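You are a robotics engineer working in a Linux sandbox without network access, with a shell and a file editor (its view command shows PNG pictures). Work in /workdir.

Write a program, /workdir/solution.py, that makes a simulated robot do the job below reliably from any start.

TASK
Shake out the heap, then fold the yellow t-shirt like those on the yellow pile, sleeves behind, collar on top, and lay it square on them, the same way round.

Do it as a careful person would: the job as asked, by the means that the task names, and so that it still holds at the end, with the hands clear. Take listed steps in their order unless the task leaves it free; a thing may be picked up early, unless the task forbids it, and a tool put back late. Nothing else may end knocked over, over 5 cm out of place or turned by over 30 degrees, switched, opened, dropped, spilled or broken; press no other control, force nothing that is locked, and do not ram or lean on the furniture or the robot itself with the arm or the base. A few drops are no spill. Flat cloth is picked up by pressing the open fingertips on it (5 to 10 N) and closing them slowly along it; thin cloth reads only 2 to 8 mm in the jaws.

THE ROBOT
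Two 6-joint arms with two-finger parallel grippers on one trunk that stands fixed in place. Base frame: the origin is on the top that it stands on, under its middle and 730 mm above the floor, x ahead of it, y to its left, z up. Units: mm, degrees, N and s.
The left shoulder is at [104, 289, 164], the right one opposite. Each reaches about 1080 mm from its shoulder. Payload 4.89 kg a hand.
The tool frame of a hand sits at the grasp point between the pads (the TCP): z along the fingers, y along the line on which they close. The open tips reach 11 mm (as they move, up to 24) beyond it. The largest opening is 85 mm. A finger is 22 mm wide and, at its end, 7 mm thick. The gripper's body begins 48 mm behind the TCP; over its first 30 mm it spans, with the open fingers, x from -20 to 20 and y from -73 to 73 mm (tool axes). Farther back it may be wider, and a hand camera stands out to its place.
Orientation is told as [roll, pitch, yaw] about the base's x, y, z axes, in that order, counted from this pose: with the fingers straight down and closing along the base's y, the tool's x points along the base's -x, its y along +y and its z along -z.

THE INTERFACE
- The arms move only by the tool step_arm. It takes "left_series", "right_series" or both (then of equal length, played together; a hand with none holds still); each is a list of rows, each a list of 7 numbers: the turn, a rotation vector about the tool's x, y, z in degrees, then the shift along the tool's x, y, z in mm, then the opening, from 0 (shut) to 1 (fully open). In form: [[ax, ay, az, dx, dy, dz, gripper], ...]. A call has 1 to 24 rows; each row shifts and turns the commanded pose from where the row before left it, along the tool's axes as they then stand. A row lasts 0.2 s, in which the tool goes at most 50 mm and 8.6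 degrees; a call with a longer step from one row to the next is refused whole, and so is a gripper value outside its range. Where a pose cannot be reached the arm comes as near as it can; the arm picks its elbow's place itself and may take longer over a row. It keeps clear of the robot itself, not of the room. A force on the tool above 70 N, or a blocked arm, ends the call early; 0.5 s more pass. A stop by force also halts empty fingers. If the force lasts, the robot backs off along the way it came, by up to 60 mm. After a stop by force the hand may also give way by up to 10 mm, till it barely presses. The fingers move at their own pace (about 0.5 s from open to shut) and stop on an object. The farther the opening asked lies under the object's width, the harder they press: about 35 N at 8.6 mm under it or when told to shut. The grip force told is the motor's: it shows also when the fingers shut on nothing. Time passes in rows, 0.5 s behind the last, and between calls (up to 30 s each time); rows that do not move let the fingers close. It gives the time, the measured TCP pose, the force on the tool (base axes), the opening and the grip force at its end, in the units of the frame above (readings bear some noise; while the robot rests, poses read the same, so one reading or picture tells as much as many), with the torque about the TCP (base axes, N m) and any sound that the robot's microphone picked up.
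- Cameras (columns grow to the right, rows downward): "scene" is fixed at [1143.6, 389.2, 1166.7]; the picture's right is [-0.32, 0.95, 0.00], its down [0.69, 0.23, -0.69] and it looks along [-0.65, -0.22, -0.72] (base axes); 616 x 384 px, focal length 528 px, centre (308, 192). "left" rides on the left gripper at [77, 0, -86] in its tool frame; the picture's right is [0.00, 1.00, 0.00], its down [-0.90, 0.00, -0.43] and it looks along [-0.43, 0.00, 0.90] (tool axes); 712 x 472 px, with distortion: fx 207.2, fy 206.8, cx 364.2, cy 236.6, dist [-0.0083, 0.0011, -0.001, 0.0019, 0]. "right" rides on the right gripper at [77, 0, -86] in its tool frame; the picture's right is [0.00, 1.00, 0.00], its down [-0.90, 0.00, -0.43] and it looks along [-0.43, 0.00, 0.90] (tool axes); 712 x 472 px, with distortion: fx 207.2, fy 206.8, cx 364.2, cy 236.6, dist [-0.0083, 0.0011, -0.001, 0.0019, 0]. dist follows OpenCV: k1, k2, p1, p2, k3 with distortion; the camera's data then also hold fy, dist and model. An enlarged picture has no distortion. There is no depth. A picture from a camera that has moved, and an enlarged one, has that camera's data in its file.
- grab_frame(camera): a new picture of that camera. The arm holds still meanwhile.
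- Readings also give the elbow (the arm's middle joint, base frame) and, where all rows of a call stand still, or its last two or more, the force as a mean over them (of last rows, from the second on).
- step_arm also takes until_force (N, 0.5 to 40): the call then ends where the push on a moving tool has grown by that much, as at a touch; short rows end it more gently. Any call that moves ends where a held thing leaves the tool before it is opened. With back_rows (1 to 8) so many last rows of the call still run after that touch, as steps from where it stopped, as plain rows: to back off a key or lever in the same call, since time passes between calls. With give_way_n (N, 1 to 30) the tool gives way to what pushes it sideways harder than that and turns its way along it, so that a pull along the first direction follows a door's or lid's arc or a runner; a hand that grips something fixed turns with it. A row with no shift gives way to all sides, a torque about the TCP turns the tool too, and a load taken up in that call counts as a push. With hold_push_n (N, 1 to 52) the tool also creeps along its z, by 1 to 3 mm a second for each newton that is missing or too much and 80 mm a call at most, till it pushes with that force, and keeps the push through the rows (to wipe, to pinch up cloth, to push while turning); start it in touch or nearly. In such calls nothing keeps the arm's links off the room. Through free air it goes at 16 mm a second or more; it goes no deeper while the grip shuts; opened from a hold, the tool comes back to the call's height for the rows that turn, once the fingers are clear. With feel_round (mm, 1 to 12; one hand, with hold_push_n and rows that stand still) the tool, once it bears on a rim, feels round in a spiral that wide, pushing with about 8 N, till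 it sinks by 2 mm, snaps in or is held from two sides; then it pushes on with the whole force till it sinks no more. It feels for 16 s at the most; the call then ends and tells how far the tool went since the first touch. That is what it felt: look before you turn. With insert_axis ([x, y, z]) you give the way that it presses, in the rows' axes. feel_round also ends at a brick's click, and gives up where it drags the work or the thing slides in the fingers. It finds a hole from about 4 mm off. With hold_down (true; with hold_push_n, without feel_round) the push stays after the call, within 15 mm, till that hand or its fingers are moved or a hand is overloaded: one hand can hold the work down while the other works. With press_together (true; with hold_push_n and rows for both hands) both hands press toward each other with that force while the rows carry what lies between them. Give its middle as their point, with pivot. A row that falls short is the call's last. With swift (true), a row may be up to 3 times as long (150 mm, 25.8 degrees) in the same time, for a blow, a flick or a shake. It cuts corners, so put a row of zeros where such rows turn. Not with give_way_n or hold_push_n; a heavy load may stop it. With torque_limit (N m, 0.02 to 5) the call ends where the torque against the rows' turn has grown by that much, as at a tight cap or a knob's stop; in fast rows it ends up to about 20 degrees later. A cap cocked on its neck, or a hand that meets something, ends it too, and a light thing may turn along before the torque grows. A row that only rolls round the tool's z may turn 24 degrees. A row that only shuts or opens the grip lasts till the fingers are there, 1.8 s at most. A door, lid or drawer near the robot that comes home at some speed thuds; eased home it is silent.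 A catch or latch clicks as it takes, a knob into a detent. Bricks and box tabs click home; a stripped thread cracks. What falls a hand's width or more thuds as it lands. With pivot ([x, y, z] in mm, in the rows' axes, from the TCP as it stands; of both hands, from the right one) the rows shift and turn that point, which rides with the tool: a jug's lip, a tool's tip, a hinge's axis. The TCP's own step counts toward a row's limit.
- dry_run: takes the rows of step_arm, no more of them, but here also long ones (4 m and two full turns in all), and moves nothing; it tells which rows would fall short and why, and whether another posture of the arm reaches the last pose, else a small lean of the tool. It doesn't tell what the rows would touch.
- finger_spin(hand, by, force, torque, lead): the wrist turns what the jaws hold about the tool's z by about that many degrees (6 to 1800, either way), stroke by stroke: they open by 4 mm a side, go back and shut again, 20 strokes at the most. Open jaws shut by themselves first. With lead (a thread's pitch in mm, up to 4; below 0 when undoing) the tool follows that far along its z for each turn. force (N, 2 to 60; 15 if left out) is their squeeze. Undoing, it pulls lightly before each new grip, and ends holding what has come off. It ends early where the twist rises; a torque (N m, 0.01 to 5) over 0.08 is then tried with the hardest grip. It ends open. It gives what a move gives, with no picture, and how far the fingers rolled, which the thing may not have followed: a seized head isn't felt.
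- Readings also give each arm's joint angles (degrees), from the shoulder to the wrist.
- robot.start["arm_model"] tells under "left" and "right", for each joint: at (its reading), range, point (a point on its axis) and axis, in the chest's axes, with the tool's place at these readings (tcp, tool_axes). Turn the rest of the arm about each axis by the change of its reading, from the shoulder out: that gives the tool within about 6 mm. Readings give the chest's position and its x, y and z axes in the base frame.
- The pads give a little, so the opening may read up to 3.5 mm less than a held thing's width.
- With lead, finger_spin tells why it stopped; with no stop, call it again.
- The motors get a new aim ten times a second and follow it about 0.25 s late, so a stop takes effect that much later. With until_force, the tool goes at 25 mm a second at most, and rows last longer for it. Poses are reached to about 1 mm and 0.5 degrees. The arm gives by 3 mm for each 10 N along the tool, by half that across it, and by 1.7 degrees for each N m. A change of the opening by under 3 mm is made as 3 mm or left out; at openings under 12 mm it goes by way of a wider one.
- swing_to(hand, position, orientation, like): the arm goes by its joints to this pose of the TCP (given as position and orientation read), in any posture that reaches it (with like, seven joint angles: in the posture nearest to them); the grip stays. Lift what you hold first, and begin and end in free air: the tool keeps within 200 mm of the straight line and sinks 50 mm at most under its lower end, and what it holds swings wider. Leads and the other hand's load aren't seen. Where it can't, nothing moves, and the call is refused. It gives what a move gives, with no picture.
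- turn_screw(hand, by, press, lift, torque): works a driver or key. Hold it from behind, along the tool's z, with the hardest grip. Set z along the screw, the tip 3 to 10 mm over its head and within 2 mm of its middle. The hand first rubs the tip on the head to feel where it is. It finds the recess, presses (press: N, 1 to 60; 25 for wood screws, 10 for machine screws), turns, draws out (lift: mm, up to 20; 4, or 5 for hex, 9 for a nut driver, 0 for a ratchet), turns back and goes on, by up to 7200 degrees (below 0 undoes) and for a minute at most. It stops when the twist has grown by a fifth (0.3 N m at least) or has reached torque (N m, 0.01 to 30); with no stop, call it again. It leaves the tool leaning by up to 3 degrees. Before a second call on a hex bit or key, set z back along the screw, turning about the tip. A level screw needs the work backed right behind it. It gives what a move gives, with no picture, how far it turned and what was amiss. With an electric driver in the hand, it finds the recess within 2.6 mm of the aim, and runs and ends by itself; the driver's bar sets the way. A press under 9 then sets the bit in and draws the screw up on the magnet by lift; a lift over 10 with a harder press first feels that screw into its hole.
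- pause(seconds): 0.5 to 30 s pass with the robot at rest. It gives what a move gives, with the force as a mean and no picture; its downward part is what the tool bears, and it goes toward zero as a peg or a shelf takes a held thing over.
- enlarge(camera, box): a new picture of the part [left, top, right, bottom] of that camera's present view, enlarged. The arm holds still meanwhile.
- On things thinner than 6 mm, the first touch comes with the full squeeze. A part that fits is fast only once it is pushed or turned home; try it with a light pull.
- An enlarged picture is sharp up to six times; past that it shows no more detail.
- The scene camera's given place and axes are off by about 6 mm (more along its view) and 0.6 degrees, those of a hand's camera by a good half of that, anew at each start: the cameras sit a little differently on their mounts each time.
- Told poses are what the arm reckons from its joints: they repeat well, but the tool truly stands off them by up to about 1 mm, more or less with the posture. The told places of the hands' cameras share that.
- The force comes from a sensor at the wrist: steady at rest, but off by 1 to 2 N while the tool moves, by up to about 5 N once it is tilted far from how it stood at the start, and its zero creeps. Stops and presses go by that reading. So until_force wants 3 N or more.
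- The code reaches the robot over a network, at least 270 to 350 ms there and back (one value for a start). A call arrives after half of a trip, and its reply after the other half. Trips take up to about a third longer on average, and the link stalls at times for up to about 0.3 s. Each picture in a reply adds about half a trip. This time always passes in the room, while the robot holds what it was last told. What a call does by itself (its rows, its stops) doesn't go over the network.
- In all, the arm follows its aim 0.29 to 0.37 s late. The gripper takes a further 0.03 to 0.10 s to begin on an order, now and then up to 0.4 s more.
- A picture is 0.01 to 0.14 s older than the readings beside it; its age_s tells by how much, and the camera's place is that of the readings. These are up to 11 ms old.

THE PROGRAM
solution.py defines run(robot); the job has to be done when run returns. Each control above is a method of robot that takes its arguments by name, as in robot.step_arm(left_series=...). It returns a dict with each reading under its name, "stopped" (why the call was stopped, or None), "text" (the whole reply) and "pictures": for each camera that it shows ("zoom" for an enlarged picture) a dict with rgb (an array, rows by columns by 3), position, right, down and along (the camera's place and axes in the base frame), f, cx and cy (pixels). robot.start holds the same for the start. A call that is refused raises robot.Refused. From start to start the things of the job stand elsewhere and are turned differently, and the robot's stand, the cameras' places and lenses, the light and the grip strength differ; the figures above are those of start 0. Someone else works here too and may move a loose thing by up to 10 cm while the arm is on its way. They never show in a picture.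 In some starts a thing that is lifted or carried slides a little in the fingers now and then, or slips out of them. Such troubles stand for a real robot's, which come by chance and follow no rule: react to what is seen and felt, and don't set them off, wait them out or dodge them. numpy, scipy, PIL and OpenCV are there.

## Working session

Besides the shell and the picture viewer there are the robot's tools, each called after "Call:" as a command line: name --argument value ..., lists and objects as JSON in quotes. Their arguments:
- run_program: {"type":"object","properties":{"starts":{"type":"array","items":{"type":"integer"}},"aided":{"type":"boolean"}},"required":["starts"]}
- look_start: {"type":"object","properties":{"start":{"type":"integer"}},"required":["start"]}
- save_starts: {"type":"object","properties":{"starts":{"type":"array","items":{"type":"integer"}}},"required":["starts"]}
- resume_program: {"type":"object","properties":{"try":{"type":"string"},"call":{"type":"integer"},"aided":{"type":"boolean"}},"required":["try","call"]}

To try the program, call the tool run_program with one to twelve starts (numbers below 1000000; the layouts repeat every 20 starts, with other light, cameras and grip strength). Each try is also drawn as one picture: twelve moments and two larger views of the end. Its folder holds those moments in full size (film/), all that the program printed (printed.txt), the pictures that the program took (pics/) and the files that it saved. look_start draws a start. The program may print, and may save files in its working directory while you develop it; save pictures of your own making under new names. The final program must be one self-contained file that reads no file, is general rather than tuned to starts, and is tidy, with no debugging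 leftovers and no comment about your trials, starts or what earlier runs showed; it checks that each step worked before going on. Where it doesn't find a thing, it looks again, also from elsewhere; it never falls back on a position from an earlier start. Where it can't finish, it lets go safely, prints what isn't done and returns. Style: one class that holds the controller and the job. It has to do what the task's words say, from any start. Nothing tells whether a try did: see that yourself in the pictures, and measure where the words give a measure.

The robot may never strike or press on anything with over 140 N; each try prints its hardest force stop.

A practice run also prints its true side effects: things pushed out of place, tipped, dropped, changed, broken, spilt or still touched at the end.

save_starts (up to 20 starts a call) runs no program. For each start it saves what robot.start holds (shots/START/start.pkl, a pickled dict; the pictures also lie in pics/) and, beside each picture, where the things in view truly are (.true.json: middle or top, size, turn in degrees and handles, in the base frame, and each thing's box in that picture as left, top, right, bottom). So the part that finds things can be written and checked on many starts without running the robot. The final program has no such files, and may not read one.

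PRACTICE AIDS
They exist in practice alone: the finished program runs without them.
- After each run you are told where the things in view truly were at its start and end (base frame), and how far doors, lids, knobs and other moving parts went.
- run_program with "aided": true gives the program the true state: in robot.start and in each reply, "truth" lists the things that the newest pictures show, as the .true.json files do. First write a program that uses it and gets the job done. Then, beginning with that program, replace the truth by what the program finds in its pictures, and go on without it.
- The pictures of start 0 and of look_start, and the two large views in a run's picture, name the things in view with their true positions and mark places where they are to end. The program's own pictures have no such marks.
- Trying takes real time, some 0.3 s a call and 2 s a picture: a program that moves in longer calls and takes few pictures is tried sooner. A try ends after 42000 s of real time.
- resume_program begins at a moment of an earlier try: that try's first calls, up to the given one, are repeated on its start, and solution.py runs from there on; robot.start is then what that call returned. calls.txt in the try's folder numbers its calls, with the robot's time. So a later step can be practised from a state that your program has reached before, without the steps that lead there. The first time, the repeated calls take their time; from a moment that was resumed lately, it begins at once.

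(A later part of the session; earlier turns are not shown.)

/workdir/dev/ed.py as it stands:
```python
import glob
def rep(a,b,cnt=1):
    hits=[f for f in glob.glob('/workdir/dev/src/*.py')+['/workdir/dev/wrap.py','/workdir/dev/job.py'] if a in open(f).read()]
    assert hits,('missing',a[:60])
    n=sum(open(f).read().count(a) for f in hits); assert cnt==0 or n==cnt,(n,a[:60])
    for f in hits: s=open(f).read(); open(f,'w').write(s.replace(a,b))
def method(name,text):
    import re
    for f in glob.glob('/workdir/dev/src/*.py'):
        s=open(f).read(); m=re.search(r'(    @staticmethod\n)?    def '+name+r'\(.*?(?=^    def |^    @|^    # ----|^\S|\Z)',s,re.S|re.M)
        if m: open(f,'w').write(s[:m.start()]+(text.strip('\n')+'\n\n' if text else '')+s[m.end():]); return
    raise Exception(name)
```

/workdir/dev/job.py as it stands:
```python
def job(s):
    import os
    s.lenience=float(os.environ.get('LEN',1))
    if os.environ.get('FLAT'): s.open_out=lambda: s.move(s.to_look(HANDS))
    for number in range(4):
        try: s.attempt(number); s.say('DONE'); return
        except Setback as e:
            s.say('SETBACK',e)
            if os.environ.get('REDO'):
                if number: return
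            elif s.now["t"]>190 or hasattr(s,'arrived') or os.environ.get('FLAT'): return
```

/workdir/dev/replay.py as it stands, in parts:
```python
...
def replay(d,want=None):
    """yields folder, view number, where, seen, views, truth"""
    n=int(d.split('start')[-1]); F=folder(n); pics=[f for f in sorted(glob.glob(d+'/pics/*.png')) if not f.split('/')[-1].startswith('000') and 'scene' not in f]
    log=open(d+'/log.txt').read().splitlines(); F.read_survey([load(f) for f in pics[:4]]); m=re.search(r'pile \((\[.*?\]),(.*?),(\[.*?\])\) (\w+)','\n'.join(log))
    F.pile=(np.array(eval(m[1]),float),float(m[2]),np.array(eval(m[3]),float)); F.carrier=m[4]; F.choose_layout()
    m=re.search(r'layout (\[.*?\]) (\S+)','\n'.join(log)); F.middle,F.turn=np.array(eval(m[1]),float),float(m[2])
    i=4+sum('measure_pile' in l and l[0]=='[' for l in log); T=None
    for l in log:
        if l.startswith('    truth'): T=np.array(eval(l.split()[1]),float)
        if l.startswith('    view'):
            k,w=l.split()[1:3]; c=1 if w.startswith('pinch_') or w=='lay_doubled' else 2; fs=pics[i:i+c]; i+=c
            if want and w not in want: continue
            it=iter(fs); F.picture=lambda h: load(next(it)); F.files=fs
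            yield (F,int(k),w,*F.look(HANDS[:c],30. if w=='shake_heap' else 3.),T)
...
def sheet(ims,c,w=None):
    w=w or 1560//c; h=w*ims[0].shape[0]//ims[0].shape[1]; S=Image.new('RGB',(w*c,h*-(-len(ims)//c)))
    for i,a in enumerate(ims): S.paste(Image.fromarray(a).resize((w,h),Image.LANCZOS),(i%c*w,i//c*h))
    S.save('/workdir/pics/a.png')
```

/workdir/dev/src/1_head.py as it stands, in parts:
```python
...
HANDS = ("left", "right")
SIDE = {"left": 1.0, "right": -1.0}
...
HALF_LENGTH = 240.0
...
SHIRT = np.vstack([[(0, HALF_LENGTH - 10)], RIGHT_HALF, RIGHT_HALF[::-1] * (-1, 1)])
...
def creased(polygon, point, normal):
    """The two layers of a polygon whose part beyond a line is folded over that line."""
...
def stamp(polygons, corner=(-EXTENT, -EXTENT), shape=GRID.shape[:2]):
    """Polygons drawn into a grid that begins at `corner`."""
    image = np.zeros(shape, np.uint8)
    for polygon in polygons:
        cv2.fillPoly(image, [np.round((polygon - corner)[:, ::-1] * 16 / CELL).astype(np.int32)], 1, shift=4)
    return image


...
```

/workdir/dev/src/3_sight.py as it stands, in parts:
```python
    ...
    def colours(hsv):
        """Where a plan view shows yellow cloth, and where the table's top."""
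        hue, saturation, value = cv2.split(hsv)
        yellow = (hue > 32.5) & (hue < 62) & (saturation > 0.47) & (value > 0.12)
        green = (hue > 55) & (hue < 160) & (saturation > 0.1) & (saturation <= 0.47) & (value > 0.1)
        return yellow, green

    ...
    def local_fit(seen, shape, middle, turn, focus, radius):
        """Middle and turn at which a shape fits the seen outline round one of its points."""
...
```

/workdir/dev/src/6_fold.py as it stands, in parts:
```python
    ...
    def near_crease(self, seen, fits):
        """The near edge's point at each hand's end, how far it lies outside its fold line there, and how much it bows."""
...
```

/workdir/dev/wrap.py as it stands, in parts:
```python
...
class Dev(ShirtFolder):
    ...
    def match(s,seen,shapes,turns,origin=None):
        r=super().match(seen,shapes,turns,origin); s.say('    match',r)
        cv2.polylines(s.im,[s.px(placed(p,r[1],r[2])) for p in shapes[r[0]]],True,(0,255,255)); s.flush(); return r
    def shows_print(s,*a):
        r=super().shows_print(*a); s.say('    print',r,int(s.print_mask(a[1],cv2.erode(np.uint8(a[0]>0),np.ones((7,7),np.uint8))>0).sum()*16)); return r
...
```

```bash
cd /workdir; cat runs/019_start12/log.txt | cut -c1-220
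```

```text
    truth [[293,165,2],[315,240,1],[431,198,1],[244,216,3],[428,287,2]] open 0.17 top 128
[10|2.3] look_round   l[510,231,485,0,-4,0] F1 g85.3/0 r[509,-231,485,0,-4,0] F0 g85.3/0
[46|7.5] look_round   l[-144,210,485,-85,0,4] F1 g85.3/0 r[-143,-212,485,85,0,-4] F0 g85.3/0
[69|10.4] measure_pile   r[-406,-77,384,120,2,-4] F0 g85.3/0
[87|13.4] look_round   r[-145,-211,485,85,0,-4] F0 g85.3/0
[97|16.8] look_round   l[510,229,485,0,-4,0] F1 g85.3/0 r[510,-230,485,0,-4,0] F0 g85.3/0
pile ([-372,-138],-54,[201,226]) right edges 776 604
layout [185,-15] 90
[103|19.0] shake_heap   l[361,190,475,0,-4,0] F1 g85.3/0 r[359,-191,475,0,-4,0] F1 g85.3/0
    view 1 shake_heap #6 #7
[121|22.6] make_room   l[430,419,330,-10,0,0] F1 g85.3/0
[212|26.2] shake_heap   r[331,236,78,45,0,0] F0 g6.9/22
[368|28.9] shake_heap   r[299,85,517,45,13,27] F2 g6.9/22
[467|32.1] shake_heap   r[279,-190,45,45,-2,-2] F1 g6.9/21
[519|35.9] shake_heap   r[429,-420,330,10,0,1] F1 g85.3/0 l[358,57,315,-10,-4,1] F1 g85.3/0
    truth [[333,-36,2],[243,-80,17],[333,8,1],[277,7,1],[323,-6,31]] open 0.21 top 76
    view 2 pinch_end #8
[534|39.0] pinch_end   l[180,3,6,53,0,0] F1 g50.4/0
[593|42.4] pinch_end PINCH  l[201,-13,4,53,0,0] F9 g4.1/38
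[648|45.2] draw_out   l[301,0,336,-50,0,0] F1 g4.1/39 r[430,-420,330,10,0,0] F1 g85.3/0
[691|47.8] draw_out   l[303,-150,621,-50,19,-46] F5 g4.1/38
[755|51.3] draw_out   l[301,270,267,-50,-10,6] F2 g4.1/37 r[357,-158,315,10,-4,-1] F0 g85.3/0
    truth [[311,127,2],[164,-51,2],[431,116,14],[332,225,192],[311,203,161]] open 0.3 top 288
    view 3 pinch_end #9
[817|55.0] pinch_end   r[162,-31,7,152,0,0] F1 g50.4/0
[876|58.3] pinch_end PINCH  r[174,-8,4,152,0,0] F8 g4.1/38
[931|60.9] draw_out   r[298,0,338,50,0,0] F1 g3.6/38 l[431,421,326,-10,0,0] F1 g85.3/0
[982|63.6] draw_out   r[297,151,622,50,20,46] F3 g3.6/38
[1080|67.1] draw_out   r[298,-270,269,50,-9,-6] F1 g3.6/38 l[359,158,311,-10,-4,1] F1 g85.3/0
    truth [[282,-255,2],[290,-277,276],[369,-187,2],[305,89,8],[283,-4,7]] open 0.23 top 287
    view 4 pinch_end #10
[1148|70.0] pinch_end   l[301,78,3,21,0,0] F1 g50.0/0
[1212|73.4] pinch_end PINCH  l[310,55,2,20,0,0] F12 g3.2/8
[1263|75.7] spread   l[440,209,396,20,0,0] F2 g3.2/8 r[437,-210,399,50,0,0] F1 g3.6/38
[1331|79.4] spread  SHORT stopped in row 2 (left hand): the force on the tool changed by as much as was asked; the c l[441,271,397,20,0,0] F2 g3.6/8 r[438,-270,399,50,0,0] F2 g3.6/37
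    width 521
[1381|82.2] lay_doubled   l[205,249,90,20,-17,20] F0 g3.2/8 r[206,-251,89,50,-17,-20] F2 g3.6/37
[1426|84.3] lay_doubled   l[379,60,406,0,-4,0] F1 g84.8/0
    truth [[284,-79,2],[199,-257,99],[465,-139,5],[129,222,9],[382,124,2]] open 0.65 top 109
    view 5 lay_doubled #11
    match (7,[156,-299],90,0.03)
[1494|87.6] pinch_free_shoulder   l[432,-17,7,41,0,0] F1 g50.0/0
[1551|90.4] pinch_free_shoulder PINCH  l[417,1,3,41,0,-1] F7 g4.1/15
[1582|91.9] pinch_free_shoulder   l[416,0,119,90,0,0] F1 g3.6/14
[1620|94.1] spread   l[439,168,448,90,0,0] F1 g3.6/14 r[439,-170,450,50,0,0] F1 g3.6/38
[1671|96.4] spread  SHORT stopped in row 1 (left hand): the force on the tool changed by as much as was asked; the c l[439,192,447,90,0,0] F2 g3.6/14 r[439,-194,450,50,0,0] F2 g3.6/37
    width 366
[1735|99.5] draw_out   l[300,0,341,-50,0,0] F1 g3.6/14 r[429,-421,330,10,0,0] F1 g85.3/0
[1784|102.0] draw_out   l[301,-149,626,-50,19,-46] F6 g3.6/14
[1843|105.6] draw_out   l[298,269,271,-50,-10,6] F1 g3.6/14 r[358,-159,314,10,-4,-1] F1 g85.3/0
    truth [[319,-30,12],[211,120,13],[249,248,185],[271,57,11],[340,258,146]] open 0.21 top 291
    view 6 pinch_end #12
[1902|108.5] pinch_end   r[311,-10,5,-7,0,0] F0 g50.4/0
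[1962|111.8] pinch_end PINCH  r[315,15,4,-7,0,0] F9 g3.2/16
[2019|114.9] spread   l[439,186,401,-50,0,0] F1 g3.6/14 r[440,-185,396,-6,0,0] F1 g3.2/16
[2103|118.6] spread  SHORT stopped in row 2 (left hand): the force on the tool changed by as much as was asked; the c l[440,246,401,-50,0,0] F3 g4.1/15 r[441,-245,396,-6,0,0] F2 g3.2/17
    width 471
[2160|121.5] lay_doubled   l[204,225,90,-50,-13,17] F0 g3.6/14 r[204,-224,91,-6,-13,-17] F2 g3.2/16
[2198|123.8] lay_doubled   l[379,60,405,0,-4,0] F1 g85.3/0
    truth [[216,-225,91],[377,-59,2],[148,214,10],[358,-1,3],[165,138,27]] open 0.34 top 107
    view 7 lay_doubled #13
    match (3,[147,-258],104,0.08)
[2237|127.1] open_out   r[204,-224,173,-6,-13,-17] F2 g50.0/0 l[430,420,330,-10,0,0] F1 g85.3/0
[2247|129.9] pinch_end   r[369,-54,7,74,0,0] F1 g50.0/0
[2289|132.6] pinch_end PINCH  r[346,-47,2,74,0,0] F8 g3.6/31
[2321|134.6] draw_out   r[299,0,336,50,0,0] F1 g3.6/31 l[429,420,330,-10,0,0] F1 g85.3/0
[2357|137.1] draw_out   r[299,151,621,50,20,46] F3 g3.2/30
[2416|141.4] draw_out   r[299,-270,267,50,-10,-6] F1 g3.2/31 l[358,158,315,-10,-4,1] F1 g85.3/0
    truth [[269,-314,2],[298,-273,267],[343,-46,16],[240,4,1],[304,62,20]] open 0.28 top 284
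    view 8 pinch_end #14
[2459|144.3] pinch_end   l[270,74,7,28,0,0] F1 g50.4/0
[2509|147.0] pinch_end PINCH  l[282,51,3,28,0,0] F12 g4.3/22
[2563|150.0] spread   l[441,208,396,28,0,0] F1 g4.1/38 r[440,-208,397,50,0,0] F1 g3.2/30
[2613|153.3] spread  SHORT stopped in row 2 (left hand): the force on the tool changed by as much as was asked; the c l[442,258,396,28,0,0] F3 g4.1/37 r[439,-258,397,50,0,0] F3 g3.2/31
    width 496
[2664|156.9] lay_doubled   l[205,237,90,28,-15,19] F1 g4.1/38 r[206,-236,90,50,-15,-18] F2 g3.2/31
[2707|159.1] lay_doubled   l[380,59,405,0,-4,0] F1 g85.3/0
    truth [[376,-129,2],[204,-239,90],[332,36,1],[295,230,5],[163,220,29]] open 0.49 top 111
    view 9 lay_doubled #15
    match (3,[121,-268],92,0.11)
[2745|162.6] open_out   r[206,-236,165,50,-15,-18] F2 g50.4/0 l[430,419,331,-10,0,0] F1 g85.3/0
[2757|164.9] pinch_end   r[376,-116,6,66,0,0] F0 g50.4/0
[2814|168.3] pinch_end PINCH  r[354,-106,2,66,1,0] F7 g3.2/13
[2846|170.3] draw_out   r[300,-1,338,50,0,0] F1 g3.2/13 l[430,420,330,-10,0,0] F1 g85.3/0
[2887|173.1] draw_out   r[302,149,623,50,19,46] F3 g3.2/13
[2936|176.7] draw_out   r[301,-270,268,50,-10,-6] F1 g3.2/13 l[359,157,315,-10,-4,1] F0 g85.3/0
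    truth [[293,-280,269],[290,-280,2],[224,100,10],[313,-33,26],[355,32,18]] open 0.27 top 290
    view 10 pinch_end #16
[2991|179.7] pinch_end   l[229,86,6,34,0,0] F1 g50.0/0
[3035|182.5] pinch_end PINCH  l[243,66,2,34,0,0] F9 g3.2/26
[3068|184.7] spread   l[441,217,396,34,0,0] F0 g3.2/26 r[442,-216,397,50,0,0] F1 g3.2/12
[3121|188.3] spread  SHORT stopped in row 2 (left hand): the force on the tool changed by as much as was asked; the c l[441,276,396,34,0,0] F3 g3.2/26 r[442,-277,397,50,0,0] F3 g3.2/13
    width 533
[3159|191.1] lay_doubled   l[204,257,91,34,-18,21] F1 g3.2/26 r[204,-256,90,50,-18,-21] F2 g3.2/13
[3187|193.3] lay_doubled   l[379,61,405,0,-4,0] F1 g84.8/0
    truth [[198,-266,95],[276,-74,2],[157,224,12],[462,-115,1],[382,143,2]] open 0.6 top 111
    view 11 lay_doubled #17
    match (6,[169,-283],87,0.03)
[3229|196.5] pinch_free_shoulder   l[438,14,6,43,0,0] F1 g50.0/0
[3272|199.2] pinch_free_shoulder PINCH  l[422,31,2,43,0,0] F6 g4.1/10
[3303|200.6] pinch_free_shoulder   l[421,32,119,90,0,0] F1 g4.1/10
[3341|202.8] spread   l[439,169,448,90,0,0] F1 g4.1/10 r[440,-170,450,50,0,0] F1 g3.2/13
[3378|205.8] spread  SHORT stopped in row 2 (right hand): the force on the tool changed by as much as was asked; the  l[439,211,448,90,0,0] F3 g4.1/10 r[439,-212,450,50,0,0] F2 g3.2/13
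    width 403
[3406|208.2] lay_open   l[547,231,420,90,2,-1] F0 g4.1/10 r[576,-172,451,90,17,8] F1 g3.2/12
[3467|212.8] lay_open   l[106,232,12,90,-7,31] F2 g4.1/11 r[100,-171,15,90,-3,-19] F1 g3.2/13
[3492|215.1] lay_open   l[55,233,90,90,-7,19] F1 g50.4/0 r[50,-171,91,90,-3,-19] F2 g49.6/0
[3499|217.1] lay_open   l[359,190,473,0,-4,0] F1 g85.3/0 r[360,-190,476,0,-4,0] F0 g85.3/0
    truth [[98,-185,8],[372,-161,2],[461,186,6],[211,184,14],[201,280,2]] open 0.8 top 28
    view 12 fold_sides #18 #19
    match (8,[218,63],93,0.04)
    crease {l:30 r:52} 6 fits {l:([218,63],93) r:([220,69],93)}
    print True 5440
[3514|221.4] turn_over   l[310,253,5,-86,0,0] F1 g50.4/0 r[335,-138,8,-86,0,0] F1 g50.4/0
[3556|224.8] turn_over PINCH  l[287,252,3,-86,0,0] F9 g4.1/11 r[311,-140,3,-86,0,0] F8 g3.6/38
[3590|227.2] turn_over   l[535,172,392,-90,0,0] F1 g4.1/11 r[540,-229,398,-90,0,0] F1 g3.6/38
[3635|230.6] turn_over   l[116,173,11,-90,-4,18] F2 g4.1/11 r[116,-230,12,-90,-9,-31] F2 g3.6/38
[3657|232.7] turn_over   l[65,173,87,-90,-4,18] F1 g50.4/0 r[66,-229,90,-90,-9,-30] F2 g50.4/0
[3659|234.7] turn_over   l[359,190,471,0,-4,0] F1 g85.3/0 r[359,-189,472,0,-4,0] F0 g85.3/0
    truth [[334,-263,2],[123,-254,7],[262,119,12],[433,96,2],[196,202,3]] open 0.74 top 31
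    view 13 fold_sides #20 #21
    match (4,[192,-24],90,0.03)
    crease {l:2.00 r:18} 2.00 fits {l:([198,-25],93) r:([202,-24],90)}
    print False 0
    crease {l:2.00 r:18} 2.00 fits {l:([198,-25],93) r:([202,-24],90)}
[3672|239.0] fold_far_side   r[367,-178,4,-89,0,0] F0 g50.4/0 l[429,78,2,-88,0,0] F1 g50.4/0
[3708|242.4] fold_far_side PINCH  r[344,-179,2,-89,0,0] F8 g2.4/28 l[407,77,2,-88,0,0] F8 g2.8/13
[3744|245.3] fold_far_side   l[144,71,14,-89,-8,-4] F1 g2.8/12 r[220,-182,14,-89,-6,-9] F0 g2.4/28
[3769|247.7] fold_far_side   l[93,70,93,-88,-8,-16] F2 g50.4/0 r[170,-183,92,-89,-6,-9] F1 g50.4/0
[3771|249.6] fold_far_side   l[360,190,471,0,-4,0] F1 g85.3/0 r[358,-190,472,0,-4,0] F0 g85.3/0
    truth [[243,-264,12],[127,-255,7],[253,110,14],[120,90,31],[199,199,2]] open 0.5 top 32
    view 14 fold_in_half #22 #23
    box [184,-30] 91 [194,473]
   path fold_in_half (-12,both arms,{l:[249,217,24,1,-36,-1,50] r:[109,209,24,1,-24,0,50]}) 0.2s
   path fold_in_half (-12,both arms,{l:[249,217,24,-179,-36,-1,50] r:[109,209,24,1,-24,0,50]}) 0.2s
   path fold_in_half (-16,both arms,{l:[249,217,24,1,-24,0,50] r:[109,209,24,181,0,0,50]}) 0.2s
   path fold_in_half (3,both arms,{l:[249,217,56,-179,-24,0,50] r:[109,209,56,181,-12,0,50]}) 0.2s
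    dry False
   path fold_in_half (-9,left arm,{l:[109,209,24,1,0,0,50] r:[249,217,24,1,-24,0,50]}) 0.2s
    dry False
   path fold_in_half (-19,both arms,{l:[109,209,10,-179,-12,0,50] r:[249,217,10,1,-36,-1,50]}) 0.2s
    dry True
   path fold_in_half (0.35,left arm,{l:[109,209,6,-179,-12,0,50] r:[249,217,6,181,-36,-1,50]}) 0.2s
    dry True
[3797|257.9] fold_in_half   l[107,209,6,1,-37,-1] F12 g51.2/2 r[248,218,6,181,-36,-1] F8 g50.4/1
[3827|260.7] fold_in_half PINCH  l[111,185,9,1,-36,-1] F9 g1.5/34 r[249,195,8,181,-36,-1] F11 g2.0/30
[3931|266.6] fold_in_half   l[118,-257,18,1,-15,-32] F1 g1.5/34 r[258,-262,18,181,2,-11] F2 g2.0/30
   path fold_in_half (-1.22,both arms,{l:[120,-312,63,1,-39,-33,50] r:[260,-316,55,181,-22,-12,50]}) 0.0s
    dry True
[3975|269.5] fold_in_half   l[119,-282,101,1,-39,-33] F4 g50.8/0 r[258,-287,97,181,-22,-12] F2 g50.4/0
[3979|272.1] fold_in_half   l[358,188,468,0,-4,0] F0 g85.3/0 r[355,-190,473,0,-4,0] F1 g85.3/0
[3984|275.1] look_at_pile   r[-147,-211,480,85,0,-4] F1 g85.3/0
[3987|277.5] measure_pile   r[-409,-77,378,120,2,-4] F0 g85.3/0
    truth [[241,-275,11],[125,-261,6],[262,-164,18],[160,-103,13],[211,-259,11]] open 0.26 top 46
[3992|279.8] look_at_pile   r[-148,-211,480,85,0,-4] F1 g85.3/0
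[3998|283.6] look_at_pile   r[355,-190,472,0,-4,0] F0 g85.3/0
pile ([-371,-138],-54,[201,226]) right
    view 15 lay_on_pile #25 #26
    box [187,-156] 91 [203,231]
[4018|289.4] lay_on_pile   l[263,-47,9,-179,-36,-9] F2 g50.4/0 r[103,-51,12,1,-24,-10] F1 g50.4/0
[4063|292.1] lay_on_pile PINCH  l[260,-73,9,-179,-36,-10] F5 g8.0/6 r[100,-77,7,1,-24,-10] F4 g4.1/24
[4199|297.1] lay_on_pile   l[140,-63,21,-121,-10,5] F1 g4.8/36 r[59,-201,21,59,0,-27] F2 g3.6/23
[4243|299.5] lay_on_pile   l[127,-56,100,-121,-16,-6] F1 g50.4/0
[4277|301.6] lay_on_pile   l[358,-61,365,0,-4,0] F1 g85.3/0
    truth [[308,-198,11],[233,-288,7],[225,-119,17],[120,-170,13],[273,-213,11]] open 0.26 top 38
    pic swung #27
[4319|304.1] lay_on_pile   l[429,418,331,-10,0,0] F1 g85.3/0
[4421|309.8] lay_on_pile   r[-492,-118,71,36,0,0] F1 g3.6/23
[4454|312.0] lay_on_pile   r[-522,-77,147,36,0,0] F1 g50.4/0
[4457|313.8] misfit   r[-405,-81,335,120,2,-3] F1 g85.3/0
    truth [[-243,-208,52],[-337,-267,56],[-297,-107,69],[-413,-120,63],[-294,-213,60]] open 0.26 top 89
result (14,18)
    pic misfit #28
[4460|315.6] misfit   r[-406,-80,215,120,2,-3] F0 g85.3/0
    pic close #29
DONE
```

```bash
cd /workdir/dev; cat > /tmp/ov.py <<'E'
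exec(open('/workdir/dev/replay.py').read())
ims=[]
for F,k,w,seen,views,T in replay('/workdir/runs/019_start13',['fold_sides']):
    if k not in (7,8): continue
    for v in views:
        rgb=(cv2.cvtColor(v,cv2.COLOR_HSV2RGB)*255).clip(0,255).astype(np.uint8)
        y,g=F.colours(v)
        m=np.zeros_like(rgb); m[y]=(255,255,0); m[g]=(0,140,0); m[(v[...,2]>0.95)&~y]=(255,0,0)
        for a in (rgb,m): ims.append(cv2.resize(a[400:205:-1,335:115:-1],None,fx=2,fy=2,interpolation=cv2.INTER_NEAREST))
        b=(v[...,2]>0.9)&~y&(stamp([F.table])>0)
        if b.sum(): print(k,b.sum(),np.percentile(v[b],[5,25,50,75,95],axis=0).round(2).T.tolist())
        print('  table',np.percentile(v[g&(stamp([F.table])>0)],[1,25,50,75,99],axis=0).round(2).T.tolist())
sheet(ims,4)
E
python3 /tmp/ov.py
```

```text
  table [[56.98, 68.29, 70.77, 73.16, 79.65], [0.23, 0.26, 0.27, 0.28, 0.33], [0.19, 0.33, 0.43, 0.47, 0.52]]
7 407 [[24.69, 28.25, 56.31, 59.19, 60.0], [0.28, 0.36, 0.41, 0.46, 0.6], [0.92, 0.97, 1.0, 1.0, 1.0]]
  table [[55.91, 77.24, 80.0, 82.11, 87.86], [0.19, 0.24, 0.25, 0.26, 0.41], [0.18, 0.46, 0.58, 0.63, 1.0]]
  table [[56.86, 68.22, 70.74, 73.04, 79.77], [0.23, 0.26, 0.27, 0.28, 0.34], [0.2, 0.31, 0.39, 0.43, 0.48]]
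8 248 [[24.52, 29.1, 55.04, 57.1, 60.07], [0.26, 0.37, 0.43, 0.46, 0.56], [0.91, 0.94, 0.95, 0.97, 0.98]]
  table [[55.84, 77.33, 80.08, 82.29, 88.06], [0.19, 0.24, 0.25, 0.26, 0.39], [0.16, 0.43, 0.54, 0.59, 0.94]]
```

View /workdir/pics/a.png

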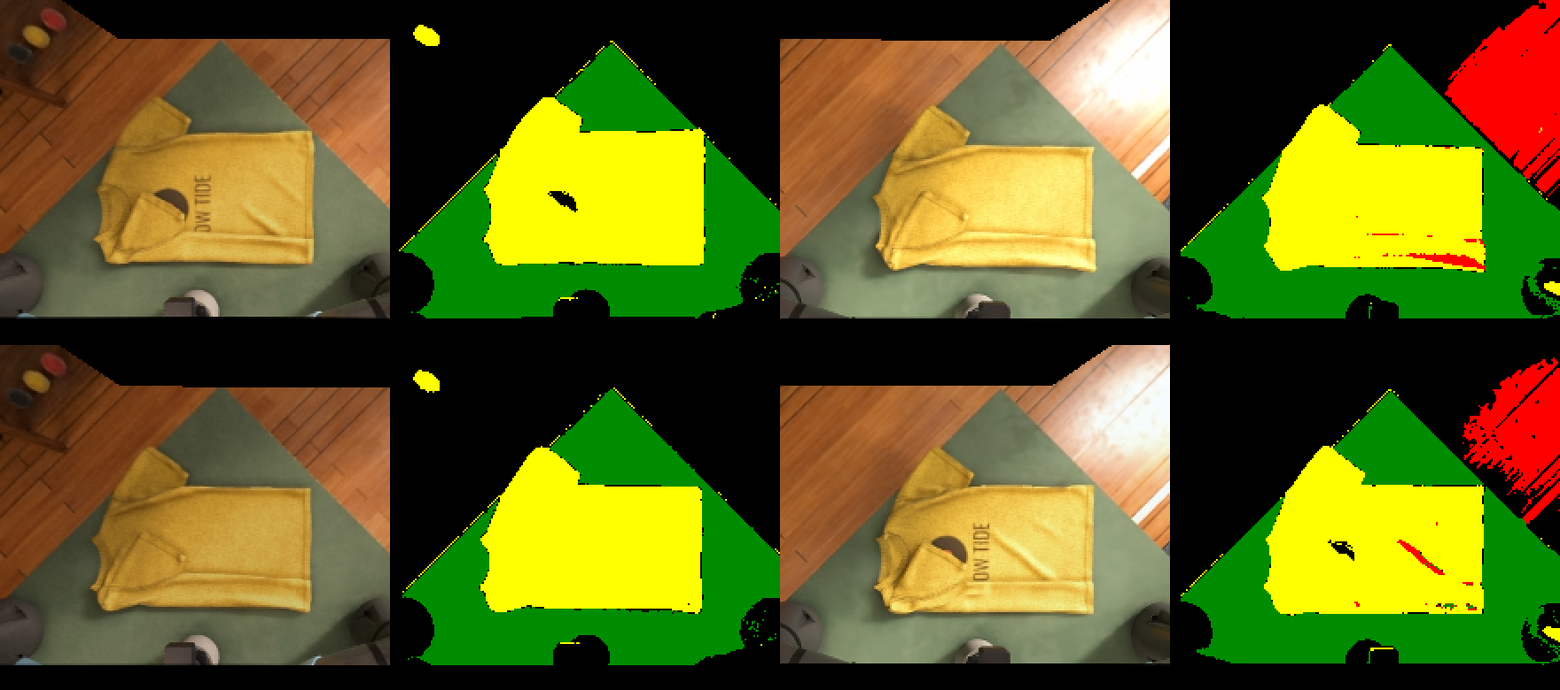

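```bash
cd /workdir/dev; cat > /tmp/e.py <<'E'
import sys; sys.path.insert(0,'/workdir/dev')
from ed import *
rep('''        yellow = (hue > 32.5) & (hue < 62) & (saturation > 0.47) & (value > 0.12)
        green = (hue > 55) & (hue < 160) & (saturation > 0.1) & (saturation <= 0.47) & (value > 0.1)
        return yellow, green''','''        glaring = (hue > 48) & (saturation > 0.25) & (value > 0.86)
        yellow = (hue > 32.5) & (hue < 62) & ((saturation > 0.47) & (value > 0.12) | glaring)
        green = (hue > 55) & (hue < 160) & (saturation > 0.1) & (saturation <= 0.47) & (value > 0.1)
        return yellow, green & ~yellow''')
s=open('/workdir/dev/replay.py').read()
s=s.replace("fs=pics[i:i+c]; i+=c","fs=[pics[int(j)-1] for j in re.findall(r'#(\\d+)',l)] or pics[i:i+c]; i+=c")
open('/workdir/dev/replay.py','w').write(s)
E
python3 /tmp/e.py; cat > /tmp/cr.py <<'E'
exec(open('/workdir/dev/replay.py').read())
for d in sys.argv[1:]:
  print(d)
  for F,k,w,seen,views,T in replay('/workdir/runs/'+d,['fold_sides']):
    side = SIDE[F.top_hand]
    widths = np.append(np.arange(76.0, 175.0, 8.0), [200.0, 230.0, 259.0])
    shapes = [creased(SHIRT, np.array([-side * width, 0.0]), np.array([-side, 0.0])) for width in widths]
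    ends = {F.top_hand: ((side * 130, HALF_LENGTH - 90), 150), F.hem_hand: ((side * 130, 40 - HALF_LENGTH), 120)}
    j, middle, turn, amiss = F.match(seen, shapes, F.turn + np.arange(-18.0, 19.0, 9.0))
    fits = {h: F.local_fit(seen, shapes[j], middle, turn, *ends[h]) for h in HANDS}
    _, errors, bow = F.near_crease(seen, fits)
    print(' ',k,'print' if F.shows_print(seen,views) else 'plain',widths[j],round(amiss,3),'top',round(errors[F.top_hand]),'hem',round(errors[F.hem_hand]),'bow',round(bow))
E
python3 /tmp/cr.py 019_start6 019_start12 019_start13 019_start14 019_start15; for n in 6 13 14 15; do echo == $n; grep -E "turn_over PINCH|fold_far_side PINCH|box|result|width" ../runs/019_start$n/log.txt | cut -c1-150; done
```

```text
019_start6
  6 plain 140.0 0.02 top 36 hem 32 bow 10
  7 print 132.0 0.025 top 24 hem 28 bow 4
  8 plain 116.0 0.027 top 16 hem 12 bow 4
019_start12
  12 print 140.0 0.041 top 30 hem 52 bow 6
  13 plain 108.0 0.029 top 2 hem 18 bow 2
019_start13
  6 plain 132.0 0.033 top 36 hem 54 bow 20
  7 print 124.0 0.024 top 22 hem 18 bow 4
  8 plain 108.0 0.034 top 6 hem -2 bow 4
  9 print 116.0 0.021 top 14 hem 6 bow 2
  10 plain 108.0 0.024 top -2 hem -2 bow 4
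019_start14
  6 plain 140.0 0.021 top 46 hem 62 bow 20
  7 print 132.0 0.022 top 38 hem 34 bow 2
  8 plain 124.0 0.022 top 22 hem 26 bow 4
  9 print 132.0 0.022 top 34 hem 30 bow 6
  10 plain 116.0 0.018 top 14 hem 18 bow 4
019_start15
  14 plain 148.0 0.071 top 0 hem 52 bow 20
  15 plain 108.0 0.048 top -4 hem 26 bow 12
  16 plain 100.0 0.044 top 12 hem 8 bow 8
== 6
    width 506
    width 406
[1866|113.6] turn_over PINCH  l[314,185,3,90,0,0] F8 g4.4/11 r[311,-211,2,90,0,0] F9 g4.0/12
[2102|130.8] turn_over PINCH  l[322,156,3,-89,0,0] F8 g3.6/37 r[331,-253,2,-89,0,0] F9 g3.6/38
[2339|148.8] fold_far_side PINCH  r[376,-234,2,-88,0,0] F8 g2.9/38 l[433,73,2,-88,0,0] F7 g2.9/38
    box [217,-25] 91 [190,478]
    box [229,-173] 88 [203,237]
result (27,3)
== 13
    width 521
    width 385
[1773|108.3] turn_over PINCH  l[299,168,3,-89,0,0] F7 g4.4/9 r[300,-223,3,-90,1,0] F6 g4.8/10
[2048|127.3] turn_over PINCH  l[302,164,3,-90,0,0] F9 g4.1/36 r[305,-244,2,-89,0,0] F6 g4.1/36
[2302|145.3] turn_over PINCH  l[301,166,3,89,0,0] F9 g3.7/36 r[293,-237,3,89,0,0] F7 g4.1/12
[2515|163.6] turn_over PINCH  l[295,165,3,90,0,0] F11 g4.4/10 r[295,-239,2,90,0,0] F10 g3.7/36
[2741|182.0] fold_far_side PINCH  r[325,-238,2,-85,0,0] F6 g4.4/13 l[415,69,3,-85,0,0] F7 g3.0/36
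    box [194,-26] 96 [200,475]
    box [203,-162] 100 [213,233]
result (41,10)
== 14
    width 534
    width 397
[1789|111.8] turn_over PINCH  l[324,173,2,-90,0,0] F9 g3.6/40 r[324,-184,2,-90,0,0] F9 g3.6/27
[2050|129.8] turn_over PINCH  l[302,169,2,-88,0,0] F7 g4.3/13 r[317,-220,2,-88,0,0] F9 g4.0/15
[2289|147.8] turn_over PINCH  l[309,188,2,-90,0,0] F8 g4.0/12 r[309,-205,2,-90,0,0] F8 g3.6/12
[2490|164.9] turn_over PINCH  l[303,160,2,-90,0,0] F7 g4.3/8 r[305,-230,3,-90,0,0] F8 g3.6/40
[2680|182.1] fold_far_side PINCH  r[347,-178,2,-89,0,0] F7 g2.3/33 l[408,82,2,-89,0,0] F9 g2.3/27
    box [192,-6] 90 [196,464]
    box [191,-9] 89 [200,447]
    box [190,-22] 90 [200,447]
== 15
    width 533
    width 369
    width 472
    width 356
    width 526
    width 490
    width 389
[4138|258.9] turn_over PINCH  l[230,122,3,-89,0,0] F9 g4.9/13 r[234,-282,4,-89,1,-12] F7 g4.5/15
[4319|277.6] turn_over PINCH  l[275,179,3,-85,0,0] F9 g3.8/14 r[314,-227,3,-85,0,0] F9 g4.5/14
[4492|295.6] fold_far_side PINCH  r[356,-234,2,-89,0,0] F7 g2.4/42 l[423,61,3,-89,0,0] F8 g2.8/41
    box [208,-24] 90 [187,477]
```

```bash
cd /workdir/dev; grep -h "PINCH" ../runs/01[5-9]*/log.txt | grep -oE "g[0-9.]+/" | sort | uniq -c | sort -k2 | head -20; grep -E "match|width|PINCH|SETB" ../runs/019_start7/log.txt | cut -c1-110
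```

```text
      3 g0.0/
      1 g1.0/
      2 g1.5/
      1 g1.6/
      2 g1.9/
      1 g2.0/
      1 g2.1/
      7 g2.3/
      3 g2.4/
      3 g2.5/
      2 g2.6/
      3 g2.7/
      8 g2.8/
      8 g2.9/
      2 g3.0/
      3 g3.1/
     27 g3.2/
      6 g3.3/
     12 g3.5/
     34 g3.6/
[540|41.9] pinch_end PINCH  l[334,5,6,-28,0,0] F7 g4.4/29
[808|56.4] pinch_end PINCH  r[254,58,5,-32,0,0] F8 g4.4/29
[1101|70.2] pinch_end PINCH  l[314,22,4,-21,0,0] F7 g3.2/29
    width 456
    match (5,[149,-291],76,0.06)
[1418|85.9] pinch_free_shoulder PINCH  l[421,-9,3,38,0,0] F9 g6.0/22
    width 356
[1850|107.8] pinch_end PINCH  r[291,86,2,19,0,0] F8 g4.0/18
    width 412
    match (6,[178,-219],99,0.10)
[2202|125.8] pinch_end PINCH  l[427,13,2,62,0,0] F6 g3.2/13
[2461|140.7] pinch_end PINCH  r[254,-60,6,-10,0,0] F10 g3.6/29
    width 488
    match (3,[172,-287],76,0.11)
[2736|159.4] pinch_end PINCH  r[397,123,3,-50,0,0] F9 g4.8/7
[2979|175.5] pinch_end PINCH  l[320,22,2,-41,0,0] F8 g3.6/9
    width 504
    match (6,[121,-323],88,0.05)
[3218|192.7] pinch_free_shoulder PINCH  l[363,-5,3,44,0,0] F11 g4.0/29
    width 331
[3495|212.4] pinch_end PINCH  r[297,22,4,18,0,0] F9 g2.8/14
    width 459
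    match (4,[149,-240],100,0.09)
[3710|229.0] pinch_free_shoulder PINCH  l[258,153,2,67,0,0] F9 g4.0/29
    width 420
[3975|250.6] pinch_end PINCH  r[245,52,4,-52,0,0] F8 g3.6/29
    width 403
    match (5,[180,-224],104,0.22)
[4222|266.1] pinch_end PINCH  l[385,51,2,70,0,0] F8 g2.8/29
[4412|280.1] pinch_end PINCH  r[266,-54,4,-21,0,0] F9 g3.6/29
    width 486
    match (3,[172,-275],76,0.12)
SETBACK the cloth lies too near the table's edge
```

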